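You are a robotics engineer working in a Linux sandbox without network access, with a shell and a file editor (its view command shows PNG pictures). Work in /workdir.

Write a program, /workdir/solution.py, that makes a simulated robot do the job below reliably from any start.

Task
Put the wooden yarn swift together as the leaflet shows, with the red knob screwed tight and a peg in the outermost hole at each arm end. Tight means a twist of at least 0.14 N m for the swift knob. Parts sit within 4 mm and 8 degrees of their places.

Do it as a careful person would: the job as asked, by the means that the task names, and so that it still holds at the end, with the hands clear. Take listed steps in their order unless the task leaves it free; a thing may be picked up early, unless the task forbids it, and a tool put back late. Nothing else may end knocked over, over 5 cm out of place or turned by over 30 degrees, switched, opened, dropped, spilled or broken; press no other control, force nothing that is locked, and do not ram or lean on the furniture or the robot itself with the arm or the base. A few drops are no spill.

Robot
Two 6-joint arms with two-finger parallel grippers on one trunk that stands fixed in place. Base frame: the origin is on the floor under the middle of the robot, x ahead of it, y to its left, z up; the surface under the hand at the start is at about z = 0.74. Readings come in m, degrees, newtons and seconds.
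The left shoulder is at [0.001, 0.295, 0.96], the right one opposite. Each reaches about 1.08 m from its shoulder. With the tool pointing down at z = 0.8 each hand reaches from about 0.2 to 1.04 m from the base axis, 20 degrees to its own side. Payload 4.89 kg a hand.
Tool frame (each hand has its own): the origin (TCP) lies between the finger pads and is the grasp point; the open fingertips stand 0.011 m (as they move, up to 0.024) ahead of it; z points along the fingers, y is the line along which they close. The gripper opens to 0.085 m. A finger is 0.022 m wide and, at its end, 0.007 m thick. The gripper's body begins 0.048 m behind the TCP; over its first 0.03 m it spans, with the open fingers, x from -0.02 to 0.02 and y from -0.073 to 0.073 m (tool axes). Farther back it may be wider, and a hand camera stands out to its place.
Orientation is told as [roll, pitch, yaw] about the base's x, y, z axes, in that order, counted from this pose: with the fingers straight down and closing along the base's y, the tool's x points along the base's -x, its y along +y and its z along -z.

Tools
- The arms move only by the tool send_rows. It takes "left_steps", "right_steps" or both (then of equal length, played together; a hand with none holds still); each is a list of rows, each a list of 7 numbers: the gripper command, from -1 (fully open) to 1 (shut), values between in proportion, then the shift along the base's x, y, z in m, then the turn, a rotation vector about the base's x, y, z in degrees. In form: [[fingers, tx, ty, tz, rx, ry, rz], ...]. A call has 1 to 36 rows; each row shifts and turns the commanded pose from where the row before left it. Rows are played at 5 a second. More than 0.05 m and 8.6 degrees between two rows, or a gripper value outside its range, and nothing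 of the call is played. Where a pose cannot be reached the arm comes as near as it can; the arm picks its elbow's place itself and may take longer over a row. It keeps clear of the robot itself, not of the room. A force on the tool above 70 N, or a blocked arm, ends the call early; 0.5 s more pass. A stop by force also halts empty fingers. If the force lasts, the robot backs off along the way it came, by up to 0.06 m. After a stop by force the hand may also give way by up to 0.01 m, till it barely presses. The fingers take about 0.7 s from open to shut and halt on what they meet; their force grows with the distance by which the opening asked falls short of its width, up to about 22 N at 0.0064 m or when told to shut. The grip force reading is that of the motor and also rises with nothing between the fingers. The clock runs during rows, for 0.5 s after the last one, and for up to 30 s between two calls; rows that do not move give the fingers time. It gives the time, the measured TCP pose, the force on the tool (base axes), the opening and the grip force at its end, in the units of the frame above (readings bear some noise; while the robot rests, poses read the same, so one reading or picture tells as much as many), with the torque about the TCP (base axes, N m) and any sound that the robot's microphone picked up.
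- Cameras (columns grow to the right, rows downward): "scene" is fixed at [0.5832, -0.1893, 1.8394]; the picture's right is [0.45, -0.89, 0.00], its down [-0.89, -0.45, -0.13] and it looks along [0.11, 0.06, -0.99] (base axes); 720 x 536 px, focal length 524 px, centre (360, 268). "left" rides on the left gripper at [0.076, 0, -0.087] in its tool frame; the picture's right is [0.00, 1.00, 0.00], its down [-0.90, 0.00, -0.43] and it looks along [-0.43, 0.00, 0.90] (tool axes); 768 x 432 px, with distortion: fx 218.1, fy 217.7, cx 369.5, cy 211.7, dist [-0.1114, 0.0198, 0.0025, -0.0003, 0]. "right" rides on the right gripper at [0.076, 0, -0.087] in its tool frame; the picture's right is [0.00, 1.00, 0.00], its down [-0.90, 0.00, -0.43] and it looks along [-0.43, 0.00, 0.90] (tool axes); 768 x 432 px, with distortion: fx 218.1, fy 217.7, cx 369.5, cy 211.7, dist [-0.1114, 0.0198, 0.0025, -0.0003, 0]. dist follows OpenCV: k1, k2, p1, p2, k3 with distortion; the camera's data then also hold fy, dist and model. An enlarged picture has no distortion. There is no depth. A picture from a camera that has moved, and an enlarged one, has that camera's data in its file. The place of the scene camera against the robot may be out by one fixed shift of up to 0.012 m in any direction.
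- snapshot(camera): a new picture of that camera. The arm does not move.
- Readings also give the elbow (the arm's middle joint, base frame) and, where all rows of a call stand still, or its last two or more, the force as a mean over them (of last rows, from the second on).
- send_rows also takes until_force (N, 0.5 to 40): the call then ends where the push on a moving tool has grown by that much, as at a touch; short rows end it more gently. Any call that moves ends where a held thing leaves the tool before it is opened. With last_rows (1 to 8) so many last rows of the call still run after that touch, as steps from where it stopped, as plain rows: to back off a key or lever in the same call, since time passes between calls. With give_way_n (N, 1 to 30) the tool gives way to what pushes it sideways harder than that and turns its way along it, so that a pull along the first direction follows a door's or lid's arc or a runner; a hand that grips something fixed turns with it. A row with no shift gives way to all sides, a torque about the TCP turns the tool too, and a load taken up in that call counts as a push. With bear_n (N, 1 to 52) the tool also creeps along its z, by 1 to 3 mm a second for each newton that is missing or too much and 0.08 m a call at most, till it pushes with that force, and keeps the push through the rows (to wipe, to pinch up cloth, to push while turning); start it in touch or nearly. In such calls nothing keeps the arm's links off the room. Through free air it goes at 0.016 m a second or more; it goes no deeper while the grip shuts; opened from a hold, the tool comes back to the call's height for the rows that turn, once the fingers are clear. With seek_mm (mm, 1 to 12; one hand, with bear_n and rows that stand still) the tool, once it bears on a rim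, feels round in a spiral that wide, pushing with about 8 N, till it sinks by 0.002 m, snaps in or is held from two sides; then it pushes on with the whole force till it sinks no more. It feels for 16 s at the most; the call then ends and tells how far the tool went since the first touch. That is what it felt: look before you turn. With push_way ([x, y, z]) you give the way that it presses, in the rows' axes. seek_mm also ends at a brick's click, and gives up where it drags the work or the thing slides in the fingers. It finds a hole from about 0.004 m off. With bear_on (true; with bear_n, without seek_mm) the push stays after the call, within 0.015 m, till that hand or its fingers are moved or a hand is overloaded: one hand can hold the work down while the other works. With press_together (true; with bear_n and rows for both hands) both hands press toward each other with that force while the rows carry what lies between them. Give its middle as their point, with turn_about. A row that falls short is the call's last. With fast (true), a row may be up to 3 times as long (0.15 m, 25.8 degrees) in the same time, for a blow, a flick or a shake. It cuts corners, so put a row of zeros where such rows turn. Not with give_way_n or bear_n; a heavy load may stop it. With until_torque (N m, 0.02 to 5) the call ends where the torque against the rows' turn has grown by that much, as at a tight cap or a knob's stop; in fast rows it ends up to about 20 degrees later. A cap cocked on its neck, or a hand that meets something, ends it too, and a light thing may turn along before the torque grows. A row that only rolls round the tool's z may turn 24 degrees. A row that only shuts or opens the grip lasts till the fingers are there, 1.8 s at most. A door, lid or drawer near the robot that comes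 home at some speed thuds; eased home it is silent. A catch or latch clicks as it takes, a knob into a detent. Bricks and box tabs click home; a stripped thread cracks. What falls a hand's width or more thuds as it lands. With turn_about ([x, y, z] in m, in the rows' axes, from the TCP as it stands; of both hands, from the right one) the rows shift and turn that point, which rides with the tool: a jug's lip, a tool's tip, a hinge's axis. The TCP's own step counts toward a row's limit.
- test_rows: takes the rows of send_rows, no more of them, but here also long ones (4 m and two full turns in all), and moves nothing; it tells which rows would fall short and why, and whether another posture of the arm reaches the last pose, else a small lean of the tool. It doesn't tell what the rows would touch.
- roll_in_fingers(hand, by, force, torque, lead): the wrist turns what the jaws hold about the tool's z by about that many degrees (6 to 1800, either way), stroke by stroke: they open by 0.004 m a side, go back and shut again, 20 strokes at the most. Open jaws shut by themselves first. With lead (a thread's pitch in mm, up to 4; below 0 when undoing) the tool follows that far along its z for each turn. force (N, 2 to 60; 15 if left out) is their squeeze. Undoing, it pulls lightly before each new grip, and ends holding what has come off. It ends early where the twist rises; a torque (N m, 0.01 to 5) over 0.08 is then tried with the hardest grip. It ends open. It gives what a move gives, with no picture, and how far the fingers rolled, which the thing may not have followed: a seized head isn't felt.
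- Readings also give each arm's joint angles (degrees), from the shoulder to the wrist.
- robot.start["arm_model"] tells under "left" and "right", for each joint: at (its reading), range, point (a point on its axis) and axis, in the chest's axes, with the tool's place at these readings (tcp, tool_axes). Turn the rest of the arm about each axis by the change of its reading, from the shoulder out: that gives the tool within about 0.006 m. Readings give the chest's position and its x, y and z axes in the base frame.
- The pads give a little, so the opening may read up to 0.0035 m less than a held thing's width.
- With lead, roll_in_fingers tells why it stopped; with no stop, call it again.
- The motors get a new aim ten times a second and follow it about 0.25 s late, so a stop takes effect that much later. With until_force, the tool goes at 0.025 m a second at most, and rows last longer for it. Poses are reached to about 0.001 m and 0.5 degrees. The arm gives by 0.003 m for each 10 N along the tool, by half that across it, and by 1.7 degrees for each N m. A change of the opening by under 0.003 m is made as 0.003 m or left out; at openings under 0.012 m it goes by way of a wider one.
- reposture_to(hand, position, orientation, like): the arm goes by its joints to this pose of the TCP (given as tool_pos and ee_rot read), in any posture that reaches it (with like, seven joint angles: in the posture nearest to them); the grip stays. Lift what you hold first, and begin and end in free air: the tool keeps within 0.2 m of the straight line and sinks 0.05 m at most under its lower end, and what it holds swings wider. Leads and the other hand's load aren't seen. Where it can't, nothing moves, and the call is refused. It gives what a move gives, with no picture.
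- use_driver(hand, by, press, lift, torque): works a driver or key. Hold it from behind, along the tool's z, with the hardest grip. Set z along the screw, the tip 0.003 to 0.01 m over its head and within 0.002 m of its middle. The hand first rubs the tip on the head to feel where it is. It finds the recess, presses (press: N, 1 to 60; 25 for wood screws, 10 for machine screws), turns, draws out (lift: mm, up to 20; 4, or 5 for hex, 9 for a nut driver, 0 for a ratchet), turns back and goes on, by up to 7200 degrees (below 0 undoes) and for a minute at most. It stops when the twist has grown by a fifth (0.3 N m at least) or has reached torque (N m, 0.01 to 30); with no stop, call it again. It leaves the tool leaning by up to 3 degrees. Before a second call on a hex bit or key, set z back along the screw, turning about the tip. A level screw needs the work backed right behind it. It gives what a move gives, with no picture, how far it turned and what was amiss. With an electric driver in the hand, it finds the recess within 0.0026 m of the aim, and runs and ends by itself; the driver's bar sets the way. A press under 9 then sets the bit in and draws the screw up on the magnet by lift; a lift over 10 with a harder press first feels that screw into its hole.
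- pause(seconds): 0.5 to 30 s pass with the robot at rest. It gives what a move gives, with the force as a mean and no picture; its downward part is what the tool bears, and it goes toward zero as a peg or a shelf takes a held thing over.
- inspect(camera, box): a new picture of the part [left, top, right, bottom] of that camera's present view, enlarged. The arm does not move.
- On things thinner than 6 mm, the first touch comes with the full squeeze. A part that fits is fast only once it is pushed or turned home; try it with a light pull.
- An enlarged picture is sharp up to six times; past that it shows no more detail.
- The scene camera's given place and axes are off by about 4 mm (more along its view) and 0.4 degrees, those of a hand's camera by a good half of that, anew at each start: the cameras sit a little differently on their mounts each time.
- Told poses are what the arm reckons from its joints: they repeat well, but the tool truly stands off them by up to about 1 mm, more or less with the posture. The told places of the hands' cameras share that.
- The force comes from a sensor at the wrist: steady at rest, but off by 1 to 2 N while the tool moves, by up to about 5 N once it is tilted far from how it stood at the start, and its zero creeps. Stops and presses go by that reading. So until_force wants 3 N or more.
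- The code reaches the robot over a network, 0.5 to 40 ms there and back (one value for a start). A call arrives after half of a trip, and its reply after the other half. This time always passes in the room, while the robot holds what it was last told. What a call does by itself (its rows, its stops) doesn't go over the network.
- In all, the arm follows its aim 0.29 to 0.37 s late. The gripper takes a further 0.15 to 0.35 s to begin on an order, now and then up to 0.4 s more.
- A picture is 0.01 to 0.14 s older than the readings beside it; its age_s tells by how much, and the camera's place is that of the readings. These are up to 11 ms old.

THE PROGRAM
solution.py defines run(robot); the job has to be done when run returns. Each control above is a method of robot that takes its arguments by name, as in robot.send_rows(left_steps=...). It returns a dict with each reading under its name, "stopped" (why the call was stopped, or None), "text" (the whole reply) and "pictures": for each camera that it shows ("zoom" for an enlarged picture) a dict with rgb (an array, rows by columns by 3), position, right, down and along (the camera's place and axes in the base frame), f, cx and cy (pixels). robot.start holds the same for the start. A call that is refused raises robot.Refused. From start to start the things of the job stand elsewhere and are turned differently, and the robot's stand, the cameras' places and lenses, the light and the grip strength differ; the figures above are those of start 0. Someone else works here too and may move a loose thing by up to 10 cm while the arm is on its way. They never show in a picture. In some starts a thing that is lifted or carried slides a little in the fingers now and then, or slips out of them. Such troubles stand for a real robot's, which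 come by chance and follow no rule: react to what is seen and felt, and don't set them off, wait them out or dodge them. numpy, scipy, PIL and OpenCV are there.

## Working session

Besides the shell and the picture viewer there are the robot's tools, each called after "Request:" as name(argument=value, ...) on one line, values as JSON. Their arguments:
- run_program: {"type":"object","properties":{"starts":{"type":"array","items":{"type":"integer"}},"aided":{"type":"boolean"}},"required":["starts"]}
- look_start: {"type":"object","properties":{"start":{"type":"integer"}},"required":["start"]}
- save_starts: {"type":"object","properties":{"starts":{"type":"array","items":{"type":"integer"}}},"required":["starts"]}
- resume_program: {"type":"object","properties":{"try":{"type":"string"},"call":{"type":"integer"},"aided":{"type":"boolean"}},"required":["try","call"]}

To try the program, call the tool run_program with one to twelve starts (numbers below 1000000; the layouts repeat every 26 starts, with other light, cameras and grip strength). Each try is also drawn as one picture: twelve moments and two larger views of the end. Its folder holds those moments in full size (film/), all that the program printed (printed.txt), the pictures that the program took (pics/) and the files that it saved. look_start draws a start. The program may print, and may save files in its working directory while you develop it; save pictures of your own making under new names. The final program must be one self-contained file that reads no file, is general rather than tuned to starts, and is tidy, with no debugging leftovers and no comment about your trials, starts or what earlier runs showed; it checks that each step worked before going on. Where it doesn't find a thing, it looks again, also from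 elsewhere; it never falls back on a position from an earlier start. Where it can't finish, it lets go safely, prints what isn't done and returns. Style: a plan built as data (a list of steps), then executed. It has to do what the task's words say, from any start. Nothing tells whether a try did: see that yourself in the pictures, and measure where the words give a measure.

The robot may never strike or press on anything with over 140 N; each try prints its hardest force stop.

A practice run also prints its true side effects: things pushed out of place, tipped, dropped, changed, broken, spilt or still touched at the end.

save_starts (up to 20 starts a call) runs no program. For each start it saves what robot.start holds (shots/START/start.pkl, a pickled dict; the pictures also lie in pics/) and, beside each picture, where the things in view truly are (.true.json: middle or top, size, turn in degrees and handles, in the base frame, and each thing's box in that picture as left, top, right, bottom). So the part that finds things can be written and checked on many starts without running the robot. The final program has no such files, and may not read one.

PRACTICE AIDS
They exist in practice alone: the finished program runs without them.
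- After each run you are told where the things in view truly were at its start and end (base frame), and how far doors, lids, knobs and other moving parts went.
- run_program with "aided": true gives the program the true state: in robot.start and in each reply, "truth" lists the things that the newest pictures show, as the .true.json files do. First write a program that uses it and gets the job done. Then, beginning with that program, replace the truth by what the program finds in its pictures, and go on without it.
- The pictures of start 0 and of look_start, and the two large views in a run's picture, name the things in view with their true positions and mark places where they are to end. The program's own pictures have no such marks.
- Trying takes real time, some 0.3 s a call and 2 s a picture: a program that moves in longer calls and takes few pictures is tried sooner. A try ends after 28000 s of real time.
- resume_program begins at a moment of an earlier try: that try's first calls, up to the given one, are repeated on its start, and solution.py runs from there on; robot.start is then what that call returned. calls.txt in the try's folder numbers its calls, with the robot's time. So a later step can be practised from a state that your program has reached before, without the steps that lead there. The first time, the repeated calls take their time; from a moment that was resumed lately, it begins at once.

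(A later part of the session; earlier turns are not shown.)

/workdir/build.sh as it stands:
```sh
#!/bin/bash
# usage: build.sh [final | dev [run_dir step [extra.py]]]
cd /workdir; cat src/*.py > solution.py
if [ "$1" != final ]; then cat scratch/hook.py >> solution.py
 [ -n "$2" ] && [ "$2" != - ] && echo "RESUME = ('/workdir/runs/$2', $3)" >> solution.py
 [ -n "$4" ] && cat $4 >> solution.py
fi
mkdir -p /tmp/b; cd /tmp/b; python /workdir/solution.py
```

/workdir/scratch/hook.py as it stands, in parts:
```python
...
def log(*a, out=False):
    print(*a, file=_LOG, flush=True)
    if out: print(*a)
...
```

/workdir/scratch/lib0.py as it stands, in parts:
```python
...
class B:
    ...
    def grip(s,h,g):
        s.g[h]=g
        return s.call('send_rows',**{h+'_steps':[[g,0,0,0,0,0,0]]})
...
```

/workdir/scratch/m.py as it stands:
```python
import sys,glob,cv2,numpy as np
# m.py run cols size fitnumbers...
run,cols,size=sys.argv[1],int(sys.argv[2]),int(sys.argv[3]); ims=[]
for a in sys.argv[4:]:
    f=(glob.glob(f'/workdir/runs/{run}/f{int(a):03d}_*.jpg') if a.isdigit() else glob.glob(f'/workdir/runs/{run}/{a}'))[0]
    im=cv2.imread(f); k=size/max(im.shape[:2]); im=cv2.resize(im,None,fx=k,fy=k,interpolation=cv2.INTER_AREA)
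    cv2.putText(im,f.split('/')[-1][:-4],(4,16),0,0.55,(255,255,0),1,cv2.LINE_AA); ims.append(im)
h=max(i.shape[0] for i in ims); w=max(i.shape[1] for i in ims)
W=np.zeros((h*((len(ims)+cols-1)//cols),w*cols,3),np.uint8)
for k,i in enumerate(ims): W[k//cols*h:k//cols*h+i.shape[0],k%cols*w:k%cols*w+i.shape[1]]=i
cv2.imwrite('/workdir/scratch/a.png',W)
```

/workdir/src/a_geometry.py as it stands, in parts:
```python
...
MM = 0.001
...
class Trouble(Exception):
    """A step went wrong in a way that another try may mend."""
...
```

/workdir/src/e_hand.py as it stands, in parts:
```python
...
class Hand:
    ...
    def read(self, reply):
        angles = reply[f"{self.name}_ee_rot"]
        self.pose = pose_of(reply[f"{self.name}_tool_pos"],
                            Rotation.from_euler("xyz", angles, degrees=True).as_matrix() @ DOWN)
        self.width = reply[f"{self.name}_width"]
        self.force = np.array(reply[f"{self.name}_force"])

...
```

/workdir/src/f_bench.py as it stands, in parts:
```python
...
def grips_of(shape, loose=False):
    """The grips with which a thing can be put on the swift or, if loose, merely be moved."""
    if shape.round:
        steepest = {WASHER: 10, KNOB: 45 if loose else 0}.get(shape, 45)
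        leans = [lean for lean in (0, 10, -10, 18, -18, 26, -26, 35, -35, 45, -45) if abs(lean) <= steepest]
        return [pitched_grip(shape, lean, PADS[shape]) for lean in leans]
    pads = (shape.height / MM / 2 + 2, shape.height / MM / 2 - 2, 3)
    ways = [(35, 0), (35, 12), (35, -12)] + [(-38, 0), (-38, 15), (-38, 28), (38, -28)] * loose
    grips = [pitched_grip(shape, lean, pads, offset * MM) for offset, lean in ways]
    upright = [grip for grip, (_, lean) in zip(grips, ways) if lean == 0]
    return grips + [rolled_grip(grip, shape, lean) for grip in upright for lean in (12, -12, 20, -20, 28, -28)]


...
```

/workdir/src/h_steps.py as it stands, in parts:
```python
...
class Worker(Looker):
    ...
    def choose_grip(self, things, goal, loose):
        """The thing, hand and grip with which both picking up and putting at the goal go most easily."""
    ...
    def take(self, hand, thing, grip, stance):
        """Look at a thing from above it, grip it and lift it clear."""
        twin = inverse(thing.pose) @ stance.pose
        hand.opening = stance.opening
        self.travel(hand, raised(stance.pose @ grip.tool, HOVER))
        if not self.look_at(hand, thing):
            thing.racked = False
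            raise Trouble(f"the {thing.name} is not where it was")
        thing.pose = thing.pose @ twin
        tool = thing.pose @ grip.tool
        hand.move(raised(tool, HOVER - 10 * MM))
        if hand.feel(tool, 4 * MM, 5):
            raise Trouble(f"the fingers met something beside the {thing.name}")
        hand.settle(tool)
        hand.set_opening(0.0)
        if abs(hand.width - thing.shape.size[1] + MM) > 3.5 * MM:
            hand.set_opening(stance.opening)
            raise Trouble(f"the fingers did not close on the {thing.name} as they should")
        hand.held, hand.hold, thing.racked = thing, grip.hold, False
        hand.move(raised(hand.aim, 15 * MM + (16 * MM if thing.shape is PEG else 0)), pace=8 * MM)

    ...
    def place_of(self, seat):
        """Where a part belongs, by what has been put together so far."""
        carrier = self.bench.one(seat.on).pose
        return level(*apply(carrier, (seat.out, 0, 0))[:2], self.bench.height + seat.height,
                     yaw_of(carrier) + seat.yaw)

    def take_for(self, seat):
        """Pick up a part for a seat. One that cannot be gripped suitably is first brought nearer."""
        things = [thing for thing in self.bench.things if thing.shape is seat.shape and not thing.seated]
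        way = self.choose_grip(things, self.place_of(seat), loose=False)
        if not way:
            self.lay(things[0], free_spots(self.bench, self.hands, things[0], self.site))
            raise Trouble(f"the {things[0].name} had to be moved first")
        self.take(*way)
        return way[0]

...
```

```bash
cd /workdir; cut -c1-210 runs/013_start4/log.txt | head -14; ls runs/013_start4/film
```

```text
== 4 lay the cross foot over it (call 50, t 0, real 0)
   GRIP 0.1s ('left', 'cross foot', 'cost', 4.5, np.float64(0.6), 'open', 55, '[970.9  76.2 773. ] yaw -103.6 sl 20.0')
#51 t98.5 send r 20r d[-300.2 -567.8  239.4]  -> [ 499.1 -680.5 1050.4] [-0.2, 0.0, -0.4] w49.1 F[0.3, 0.3, -0.2] T[-0.03, 0.05, 0.0]  
#52 t103.8 send l 20r d[ 470.9 -443.8 -232. ]  -> [969.   76.5 819.5] [-20.0, 0.1, 76.2] w55.3 F[0.3, -0.1, -0.1] T[0.0, 0.03, 0.0]  
#53 inspect left [328, 102, 456, 243]
   fit1 CROSS_FOOT #53 [970.6  38.9 740.3] yaw 75.3 sl 0.0 d[-0.2 -0.3  0.3] score 0.60 hole:1.00 notch:0.44 side:0.35
#54 t105.2 send l 3r d[ 1.2 -1.5 -9.7]  -> [970.8  74.6 808.9] [-20.0, 0.1, 75.2] w55.3 F[0.1, 0.3, 0.4] T[-0.04, 0.02, 0.0]  
#55 t107.7 send l 9r d[  0.   0. -35.] {'until_force': 5} -> [971.2  74.5 774.3] [-20.1, 0.1, 75.2] w55.3 F[-0.1, 0.0, 0.5] T[-0.01, 0.0, 0.02]  
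#56 t108.7 send l 2r d[0. 0. 0.]  -> [971.2  74.5 774.3] [-20.0, 0.1, 75.2] w55.3 F[0.2, 0.1, 0.4] T[-0.02, 0.04, 0.01]  
#57 t109.7 send l 2r d[ 0.9  0.2 -1. ]  -> [971.2  74.6 773.4] [-20.0, 0.1, 75.2] w55.3 F[0.4, 0.0, 0.4] T[0.0, 0.05, 0.03]  
#58 t110.8 send l 2r d[ 0.9  0.1 -0.1]  -> [972.2  75.1 773.3] [-20.0, 0.1, 75.2] w55.3 F[0.4, 0.2, 0.5] T[-0.03, 0.06, 0.01]  
#59 t112.8 send l 1r d[0. 0. 0.]  -> [972.5  74.8 776. ] [-20.1, 0.1, 75.3] w38.3 F[0.1, 0.4, 4.7] T[0.01, 0.14, -0.04]  
#60 t114.5 send l 1r d[0. 0. 0.]  -> [972.4  74.8 776.3] [-20.0, 0.1, 75.3] w54.4 F[0.3, 0.1, -0.1] T[-0.01, 0.03, -0.04]  
Traceback (most recent call last):
00_0s.png
01_5s.png
02_19s.png
03_28s.png
04_47s.png
05_57s.png
06_74s.png
07_79s.png
08_92s.png
09_99s.png
10_110s.png
11_115s.png
```

```bash
cd /workdir; python - <<'EOF'
p='src/h_steps.py'; s=open(p).read()
s=s.replace('''        if abs(hand.width - thing.shape.size[1] + MM) > 3.5 * MM:''','''        if not thing.shape.size[1] - 4 * MM < hand.width < grip.width + 4 * MM:''')
open(p,'w').write(s)
EOF
./build.sh dev 012_start4 4
```

```text
(no output)
```

Request:
resume_program(try="runs/012_start4", call=50)

```text
start 4: the program ran to its end; ended at 233 s after 91 calls; force stops 0; side effects: swift foot is still touched; picture: runs/014_start4/film.png
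truly, at the start (base frame, m): 
truly, at the end (base frame, m): 
== 4 lay the cross foot over it (call 50, t 0, real 0)
   LOWER left 62.7 of 71 CROSS_FOOT
   LOWER left 59.3 of 71 CROSS_FOOT
   LOWER left 73.3 of 71 CROSS_FOOT
   LOWER left 59.5 of 71 CROSS_FOOT
   LOWER left 74.4 of 71 CROSS_FOOT
   LOWER left 74.0 of 71 CROSS_FOOT
   LOWER left 74.5 of 71 CROSS_FOOT
   LOWER left 3.8 of 71 CROSS_FOOT
   LOWER left 74.6 of 71 CROSS_FOOT
Traceback (most recent call last):
  File "solution.py", line 1628, in run
    action(w, *details)
    ~~~~~~^^^^^^^^^^^^^
  File "solution.py", line 1495, in put_on
    self.let_go(hand, self.fit_on(hand, seat, seat.entry - 3 * MM))
                      ~~~~~~~~~~~^^^^^^^^^^^^^^^^^^^^^^^^^^^^^^^^^
  File "solution.py", line 1449, in fit_on
    raise Trouble(f"the {thing.name} sits badly in the fingers")
<run_path>.Trouble: the cross foot sits badly in the fingers
```

```bash
cd /workdir; sed -n '11,50p' runs/014_start4/log.txt | cut -c1-250| sed 's/stopped in row/STOP/'; grep HOLD runs/014_start4/log.txt; python scratch/m.py 014_start4 2 768 2 3 4 5
```

```text
#58 t110.8 send l 2r d[0.3 0.6 0.1]  -> [972.3  74.9 773.1] [-19.8, 0.0, 75.4] w55.3 F[0.4, 0.3, 0.9] T[-0.03, 0.07, -0.01]  
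#59 t112.8 send l 1r d[0. 0. 0.]  -> [972.2  74.7 776.1] [-19.8, 0.1, 75.2] w38.9 F[0.1, 0.3, 4.2] T[-0.04, 0.12, 0.1]  
#60 t114.3 send l 4r d[ 0.  0. 15.]  -> [972.   74.8 788.1] [-19.8, 0.0, 75.0] w37.6 F[0.5, 0.0, -1.9] T[0.07, 0.03, -0.01]  
#61 t118.4 send l 16r d[-182.7  -99.7   77.2]  -> [790.  -25.1 865.7] [0.0, 0.1, 30.4] w37.6 F[-0.3, -0.2, -1.2] T[0.04, -0.08, 0.0]  
#62 inspect left [309, 115, 437, 274]
   fit2 CROSS_FOOT #62 [763.4 -41.2 831.4] yaw 30.4 sl 0.4 d[ 3.3  1.5 -6.6] score 0.58 hole:0.24 side:0.93
   fit3 CROSS_FOOT #62 [759.5 -43.9 831.4] yaw 30.3 sl 0.7 d[ 1.7  1.8 -6.7] score 0.84 hole:0.75 side:0.93
   HOLD True [36.2 -0.8 34.4] [ 0.7 -0.2  0. ]
#63 inspect left [254, 84, 390, 224]
   fit4 GROUP #63 [784.8 -84.6 740.5] yaw -60.3 sl 0.0 d[0.1 0.1 0.2] score 0.68 lip:0.88 notch:0.57 pin:0.83 side:0.43
   fit5 PIN #63 [784.8 -84.6 740.7] yaw -60.3 sl 0.0 d[-0.  0.  0.] score 0.83 pin:0.83
#64 t121.5 send l 9r d[ 26.7 -41.1 -12.4]  -> [816.1 -66.  853. ] [0.3, 0.3, 29.9] w37.6 F[-0.5, -0.2, -1.2] T[0.06, -0.13, -0.01]  
#65 t122.9 send l 4r d[ 0.  0. -3.]  -> [816.2 -66.1 850.2] [0.4, 0.3, 29.9] w37.6 F[-0.7, 0.0, -1.4] T[0.02, -0.14, 0.0]  
#66 t125.2 send l 8r d[ 0.  0. -9.] {'until_force': 4.0} -> [815.9 -66.4 841.4] [0.4, 0.3, 29.9] w37.3 F[-0.4, -0.4, -1.4] T[0.06, -0.06, -0.02]  
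#67 t126.4 send l 13r d[  0.   0. -50.] {'until_force': 4.0} -> [816.3 -66.4 837.7] [0.4, 0.3, 29.9] w36.7 F[0.0, 0.1, -1.6] T[0.0, -0.06, -0.01] STOP 4 (left hand): the force on the tool changed by as much as was asked; the commanded pose 
   LOWER left 62.7 of 71 CROSS_FOOT
#68 t128.7 send l 8r d[-0.2  0.1 34.3]  -> [816.2 -66.1 871.9] [1.0, -0.2, 29.4] w36.7 F[-0.5, -0.1, -1.6] T[0.04, -0.11, -0.02]  
#69 t130.5 send l 6r d[-22.3  39.1   0. ]  -> [794.  -27.4 872.2] [1.0, -0.2, 29.4] w36.7 F[0.0, 0.3, -1.8] T[-0.03, -0.06, -0.03]  
#70 inspect left [308, 113, 436, 264]
   fit6 CROSS_FOOT #70 [761.6 -46.3 840.6] yaw 29.3 sl 3.7 d[-1.7 -0.7  2.9] score 0.88 hole:0.88 side:0.89
   HOLD True [38.  -0.5 31.5] [0.9 3.9 0.1]
#71 inspect left [254, 84, 387, 220]
   fit7 GROUP #71 [785.4 -83.9 740.9] yaw -60.3 sl 0.0 d[-0.3  0.2  0.2] score 0.76 lip:1.00 notch:0.76 pin:0.76 side:0.53
   fit8 PIN #71 [785.6 -84.  740.7] yaw -60.3 sl 0.0 d[ 0.2 -0.   0. ] score 0.78 pin:0.78
#72 t133.5 send l 9r d[ 22.8 -38.9 -19.3]  -> [817.2 -66.2 852.7] [1.1, -3.9, 29.5] w36.7 F[-0.5, -0.2, -1.5] T[0.05, -0.11, -0.01]  
#73 t134.7 send l 3r d[ 0.  0. -3.]  -> [816.5 -65.5 849.9] [1.1, -3.9, 29.5] w36.7 F[-0.5, 0.1, -1.6] T[0.01, -0.12, 0.0]  
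#74 t135.8 send l 2r d[ 0.1 -0.6 -0.2]  -> [817.7 -66.4 848.8] [1.1, -3.8, 29.5] w36.7 F[-0.7, 0.1, -1.4] T[-0.02, -0.15, -0.01]  
#75 t136.8 send l 2r d[-1.1  0.3  0.9]  -> [816.2 -66.8 850.7] [1.1, -3.9, 29.5] w36.7 F[-0.8, -0.2, -1.3] T[0.05, -0.16, -0.01]  
#76 t139.1 send l 8r d[ 0.  0. -9.] {'until_force': 4.0} -> [816.4 -66.6 841.8] [1.1, -3.8, 29.5] w36.7 F[-1.1, -0.1, -0.7] T[-0.03, -0.14, 0.02]  
#77 t140.5 send l 13r d[  0.   0. -50.] {'until_force': 4.0} -> [816.3 -66.9 834. ] [1.1, -3.9, 29.5] w36.7 F[-0.2, 0.1, -1.3] T[-0.03, -0.09, 0.0] STOP 4 (left hand): the force on the tool changed by as much as was asked; the commanded pos
   LOWER left 59.3 of 71 CROSS_FOOT
#78 t142.9 send l 9r d[ 0.3  0.8 37.7]  -> [816.1 -65.9 872.7] [1.1, -4.0, 30.0] w36.7 F[-0.4, -0.1, -1.6] T[0.03, -0.09, -0.02]  
#79 t144.8 send l 6r d[-22.6  39.1   0. ]  -> [793.2 -26.8 872.4] [1.1, -4.0, 30.0] w36.7 F[-0.1, -0.7, -1.2] T[0.12, -0.08, 0.01]  
#80 inspect left [309, 109, 437, 264]
   fit9 CROSS_FOOT #80 [762.1 -44.9 839.7] yaw 30.0 sl 1.4 d[-0.6 -0.3  1.3] score 0.90 hole:0.88 side:0.92
   HOLD True [38.6 -0.4 30.1] [0.9 5.4 0. ]
#81 inspect left [251, 75, 387, 214]
   fit10 GROUP #81 [786.4 -83.3 740.9] yaw -60.1 sl 0.0 d[0.1 0.2 0.2] score 0.73 lip:0.82 notch:0.85 pin:0.83 side:0.44
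   fit11 PIN #81 [786.6 -83.3 740.7] yaw -60.1 sl 0.0 d[ 0.2 -0.   0. ] score 0.82 pin:0.82
#82 t147.8 send l 9r d[ 24.6 -38.5 -19.4]  -> [818.1 -65.3 853.1] [0.7, -5.5, 30.1] w36.7 F[-0.2, 0.4, -0.8] T[-0.07, -0.06, -0.02]  
   HOLD True [36.2 -0.8 34.4] [ 0.7 -0.2  0. ]
   HOLD True [38.  -0.5 31.5] [0.9 3.9 0.1]
   HOLD True [38.6 -0.4 30.1] [0.9 5.4 0. ]
   HOLD True [39.4 -0.3 28. ] [0.9 8.2 0.1]
   HOLD True [39.6 -0.3 27.5] [1.  9.2 0. ]
   HOLD True [39.7 -0.3 27.3] [ 1.   9.5 -0. ]
   HOLD True [39.7 -0.3 27.1] [ 1.   9.6 -0. ]
   HOLD True [39.9 -0.3 26.9] [ 1.1 10.1 -0. ]
   HOLD True [39.9 -0.4 26.7] [ 1.1 10.4 -0. ]
```

View /workdir/scratch/a.png

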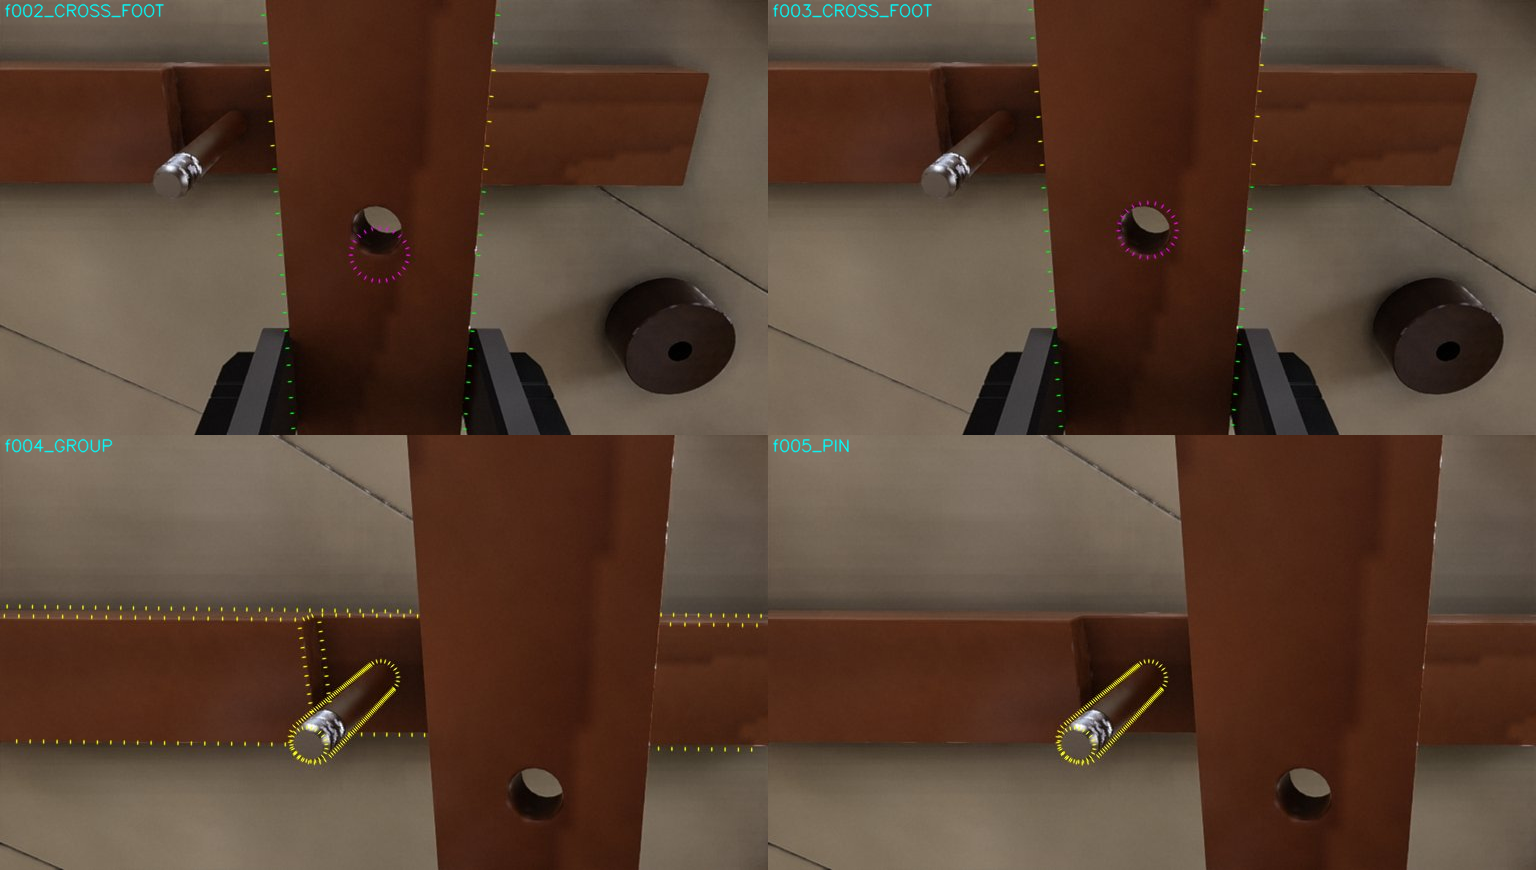

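```bash
cd /workdir; python - <<'EOF'
p='src/f_bench.py'; s=open(p).read()
s=s.replace('''    upright = [grip for grip, (_, lean) in zip(grips, ways) if lean == 0]''','''    upright = [grip for grip, (_, lean) in zip(grips, ways) if lean == 0 and loose]''')
open(p,'w').write(s)
p='src/h_steps.py'; s=open(p).read()
s=s.replace('''            raise Trouble(f"the {things[0].name} had to be moved first")
''','''            way = self.choose_grip(things, self.place_of(seat), loose=False)
        if not way:
            raise Trouble(f"the {things[0].name} cannot be gripped where it lies")
''')
open(p,'w').write(s)
EOF
./build.sh dev 012_start4 4
```

```text
(no output)
```

Request:
resume_program(try="runs/012_start4", call=50)

```text
start 4: the program ran to its end; ended at 256 s after 112 calls; force stops 0; side effects: swift foot is still touched; picture: runs/015_start4/film.png
truly, at the start (base frame, m): 
truly, at the end (base frame, m): 
== 4 lay the cross foot over it (call 50, t 0, real 0)
   LOWER left 74.9 of 71 CROSS_FOOT
   LOWER left 74.4 of 71 CROSS_FOOT
   LOWER left 74.6 of 71 CROSS_FOOT
   LOWER left 60.4 of 71 CROSS_FOOT
   LOWER left 74.3 of 71 CROSS_FOOT
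   LOWER left 74.7 of 71 CROSS_FOOT
   LOWER left 74.5 of 71 CROSS_FOOT
   LOWER left 59.7 of 71 CROSS_FOOT
   LOWER left 74.4 of 71 CROSS_FOOT
   LOWER left 74.3 of 71 CROSS_FOOT
Traceback (most recent call last):
  File "solution.py", line 1630, in run
    action(w, *details)
    ~~~~~~^^^^^^^^^^^^^
  File "solution.py", line 1497, in put_on
    self.let_go(hand, self.fit_on(hand, seat, seat.entry - 3 * MM))
                      ~~~~~~~~~~~^^^^^^^^^^^^^^^^^^^^^^^^^^^^^^^^^
  File "solution.py", line 1466, in fit_on
    raise Trouble(f"the {thing.name} does not go into its place")
<run_path>.Trouble: the cross foot does not go into its place
```

```bash
cd /workdir; cat > scratch/l.sh <<'EOF'
#!/bin/bash
# l.sh run from to : log lines between call numbers
awk -v a=$2 -v b=$3 '/^#/{n=substr($1,2)+0} n>=a&&n<=b' /workdir/runs/$1/log.txt | grep -v "^#.*inspect" | sed "s/stopped in row/STOP/; s/(\(left\|right\) hand): the force on the tool changed by as much as was asked.*//; s/{'until_force': \([0-9.]*\)}/uf\1/; s/np.float64//; s/  */ /g; s/ send / /; s/\[ /[/g" | cut -c1-${4:-190}
EOF
chmod +x scratch/l.sh; scratch/l.sh 015_start4 59 92; grep HOLD runs/015_start4/log.txt
```

```text
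#59 t112.6 l 1r d[0. 0. 0.] -> [972.5 74.4 776. ] [-20.0, -0.1, 75.5] w38.9 F[0.1, 0.5, 4.5] T[-0.02, 0.16, -0.04] 
#60 t114.0 l 4r d[0. 0. 15.] -> [972.1 74.5 787.6] [-19.9, -0.1, 75.5] w37.3 F[0.9, 0.0, -1.5] T[0.07, 0.1, -0.02] 
#61 t120.1 l 25r d[-52.6 175.5 -3.9] -> [919.9 249.8 783.5] [0.1, -0.1, -40.0] w37.3 F[-0.3, -0.3, -1.8] T[0.01, -0.09, 0.0] 
 fit2 CROSS_FOOT #62 [891.8 272.8 749.6] yaw -39.9 sl 0.4 d[-1.2 0.5 -6.3] score 0.74 hole:0.54 side:0.93
 HOLD True [36.2 -0.3 34. ] [-0.3 -0.1 -0. ]
#63 t121.4 l 3r d[1.3 -0.4 6.2] -> [921. 248.8 789.7] [-0.5, 0.2, -40.0] w37.3 F[-0.5, -0.1, -1.7] T[-0.03, -0.12, -0.01] 
#64 t124.0 l 14r d[0. 0. -20.] uf4.0 -> [921. 249. 779.9] [-0.5, 0.3, -40.0] w37.3 F[0.0, -0.5, -0.1] T[0.01, -0.07, 0.0] STOP 10 
#65 t125.2 l 1r d[0. 0. 0.] -> [921. 248.9 779.9] [-0.5, 0.3, -40.0] w48.4 F[-0.4, -0.2, 0.1] T[0.02, -0.04, -0.01] 
#66 t127.3 l 7r d[0. 0. 45.] -> [921.2 250. 825.3] [-0.5, 0.3, -40.0] w48.4 F[-0.8, -0.2, -0.7] T[0.02, -0.11, -0.03] 
 fit3 CROSS_FOOT #67 [894.3 272.5 741.1] yaw -40.2 sl 0.0 d[-1. -0.2 0.3] score 0.60 hole:0.71 side:0.50
 GRIP 0.0s ('left', 'cross foot', 'cost', 0.0, (0.1), 'open', 49, '[921.1 249.9 767.2] yaw 139.8 sl 0.0')
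#68 t129.1 l 5r d[0.1 0.9 -12.7] -> [921.2 249.8 812.2] [0.1, -0.1, -40.0] w48.4 F[-0.7, -0.2, 0.7] T[0.02, -0.1, -0.01] 
 fit4 CROSS_FOOT #69 [894. 272.9 743. ] yaw -40.3 sl 0.0 d[-0.4 0.4 1.9] score 0.75 hole:1.00 side:0.50
#70 t130.4 l 3r d[-0.4 0.3 -8.1] -> [920.5 250.3 804. ] [0.1, -0.1, -40.5] w48.4 F[-0.2, 0.3, 0.5] T[-0.07, -0.03, -0.02] 
#71 t132.9 l 9r d[0. 0. -35.] uf5 -> [921.1 250.6 769.3] [0.1, -0.1, -40.5] w48.4 F[-0.4, -0.2, 0.7] T[0.01, -0.06, 0.0] 
#72 t133.9 l 2r d[0. 0. 0.] -> [921. 250.6 769.4] [0.1, -0.1, -40.5] w48.4 F[-0.1, -0.2, 0.5] T[0.01, -0.01, 0.0] 
#73 t134.9 l 2r d[-0.3 -0.3 -0.3] -> [921. 250.6 769.3] [0.1, -0.1, -40.5] w48.4 F[-0.4, -0.5, 0.6] T[0.05, -0.05, 0.0] 
#74 t136.0 l 2r d[-0.3 -0.3 -0.2] -> [920.4 249.7 768.1] [0.1, -0.1, -40.5] w48.4 F[-0.4, -0.3, 0.4] T[0.04, -0.08, 0.0] 
#75 t138.1 l 1r d[0. 0. 0.] -> [920.3 249.6 768.2] [0.1, -0.2, -40.4] w36.0 F[-0.1, 0.3, 0.1] T[-0.06, -0.14, 0.0] 
#76 t139.5 l 4r d[0. 0. 15.] -> [920.1 249.5 783.4] [0.1, -0.2, -40.5] w36.0 F[-0.2, -0.2, -2.0] T[-0.02, -0.07, -0.03] 
#77 t143.6 l 17r d[-131.3 -275.5 79.7] -> [788.3 -25.4 862.9] [-0.1, -0.1, 30.2] w36.0 F[-0.2, 0.3, -1.4] T[-0.01, -0.08, -0.02] 
 fit5 CROSS_FOOT #78 [757.4 -44. 839. ] yaw 30.2 sl 0.3 d[-1.2 -0.7 2.1] score 0.98 hole:1.00 side:0.96
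 HOLD True [36.4 -0. 24.1] [0. 0.4 -0. ]
 fit6 GROUP #79 [784.8 -85. 740.4] yaw -60.4 sl 0.0 d[-0.2 0.2 0.2] score 0.73 lip:0.90 notch:0.66 pin:0.85 side:0.52
 fit7 PIN #79 [784.7 -84.9 740.7] yaw -60.4 sl 0.0 d[-0.1 0.1 0. ] score 0.87 pin:0.87
#80 t146.7 l 9r d[26.8 -41.8 -20.8] -> [816.4 -67.8 842.3] [0.1, -0.3, 29.7] w36.0 F[-0.6, 0.2, -0.8] T[-0.01, -0.13, 0.0] 
#81 t147.9 l 3r d[0. 0. -3.] -> [816.4 -67.7 839.6] [0.3, -0.7, 29.7] w36.0 F[-0.6, -0.3, 0.0] T[-0.01, -0.04, 0.0] 
#82 t149.0 l 2r d[-0.2 0.7 0.4] -> [815.5 -67.3 839.2] [0.4, -0.7, 29.7] w36.0 F[-0.9, -0.5, -1.3] T[0.07, -0.09, -0.02] 
#83 t150.0 l 2r d[0.7 0.3 0.8] -> [816. -66.5 840.6] [0.4, -0.8, 29.7] w36.0 F[-0.7, -0.3, -1.4] T[0.06, -0.15, -0.02] 
#84 t151.4 l 8r d[0. 0. -9.] uf4.0 -> [816.1 -66.7 839.9] [0.3, -0.6, 29.7] w36.0 F[-0.7, -0.3, 0.7] T[0.03, -0.08, -0.01] STOP 4 
 LOWER left 74.9 of 71 CROSS_FOOT
#85 t153.3 l 6r d[0.1 -0.3 22.1] -> [816.6 -66.8 861.8] [0.1, -0.4, 29.7] w36.0 F[-0.4, 0.1, -1.6] T[-0.01, -0.1, -0.03] 
#86 t155.1 l 6r d[-22.1 39.1 0. ] -> [794.5 -28.1 861.4] [0.1, -0.4, 29.7] w36.0 F[0.1, 0.1, -1.7] T[0.0, -0.03, -0.02] 
 fit8 CROSS_FOOT #87 [763.5 -46.2 836.9] yaw 29.7 sl 0.1 d[-0. -0. 0.1] score 0.99 hole:1.00 side:0.97
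 HOLD True [36.4 -0. 23.9] [0.1 0.5 -0. ]
 fit9 GROUP #88 [784.6 -84.7 740.9] yaw -60.2 sl 0.0 d[-0.1 0.3 0.2] score 0.78 lip:1.00 notch:0.70 pin:0.84 side:0.56
 fit10 PIN #88 [784.8 -84.7 740.7] yaw -60.2 sl 0.0 d[0.2 -0. 0. ] score 0.81 pin:0.81
#89 t158.1 l 9r d[22.2 -38.8 -19.1] -> [816.1 -66.9 842.3] [0.1, -0.4, 29.7] w36.0 F[-0.5, 0.0, -1.3] T[0.03, -0.11, -0.02] 
#90 t159.6 l 4r d[0. 0. -3.] -> [816.6 -66.7 839.5] [0.1, -0.4, 29.7] w36.0 F[-0.2, 0.2, -1.4] T[-0.03, -0.08, -0.01] 
#91 t160.6 l 2r d[-0.4 -0.1 0.5] -> [816. -67.5 840.1] [0.1, -0.4, 29.7] w36.0 F[-0.4, 0.3, -1.3] T[-0.03, -0.1, -0.02] 
#92 t161.6 l 2r d[0.2 0.7 -0.1] -> [815.8 -66.4 839.8] [0.1, -0.4, 29.7] w36.0 F[-0.3, -0.1, -1.5] T[0.03, -0.09, 0.0] 
   HOLD True [36.2 -0.3 34. ] [-0.3 -0.1 -0. ]
   HOLD True [36.4 -0.  24.1] [ 0.   0.4 -0. ]
   HOLD True [36.4 -0.  23.9] [ 0.1  0.5 -0. ]
   HOLD True [36.4 -0.  24. ] [ 0.1  0.6 -0. ]
   HOLD True [36.4 -0.1 24. ] [ 0.1  0.6 -0. ]
   HOLD True [36.5 -0.1 23.8] [ 0.1  0.8 -0. ]
   HOLD True [36.5 -0.1 23.8] [ 0.1  0.8 -0. ]
   HOLD True [36.5 -0.1 23.8] [ 0.2  0.8 -0. ]
   HOLD True [36.5 -0.  23.8] [0.1 0.9 0. ]
   HOLD True [36.5 -0.  23.6] [0.2 1.1 0. ]
   HOLD True [36.4 -0.  23.6] [0.2 0.9 0. ]
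```

```bash
cd /workdir && ls && ls src scratch && wc -l src/* && cat build.sh && ls runs | tail -20
```

```text
build.sh
data
pics
runs
scratch
shots
solution.py
src
start0
scratch:
a.png
a.txt
b.png
b.txt
c.png
common.py
dev.py
hook.py
l.sh
lib0.py
m.py
m0.png
m1.png
m2.png
mont.py
o1.txt
o2.txt
orth.py
orth2.py
t1.py
t2.py
t3.py
t4.py
t5.py
t6.py
tri.pkl
tri.py

src:
a_geometry.py
b_shapes.py
c_vision.py
d_map.py
e_hand.py
f_bench.py
g_looking.py
h_steps.py
i_plan.py
  106 src/a_geometry.py
  316 src/b_shapes.py
  236 src/c_vision.py
  100 src/d_map.py
  136 src/e_hand.py
  207 src/f_bench.py
  181 src/g_looking.py
  216 src/h_steps.py
   31 src/i_plan.py
 1529 total
#!/bin/bash
# usage: build.sh [final | dev [run_dir step [extra.py]]]
cd /workdir; cat src/*.py > solution.py
if [ "$1" != final ]; then cat scratch/hook.py >> solution.py
 [ -n "$2" ] && [ "$2" != - ] && echo "RESUME = ('/workdir/runs/$2', $3)" >> solution.py
 [ -n "$4" ] && cat $4 >> solution.py
fi
mkdir -p /tmp/b; cd /tmp/b; python /workdir/solution.py
009_start21
009_start22
009_start23
010_start24
010_start25
010_start26
010_start27
010_start28
010_start29
010_start30
010_start31
010_start32
010_start33
010_start34
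010_start35
011_start4
012_start4
013_start4
014_start4
015_start4
```

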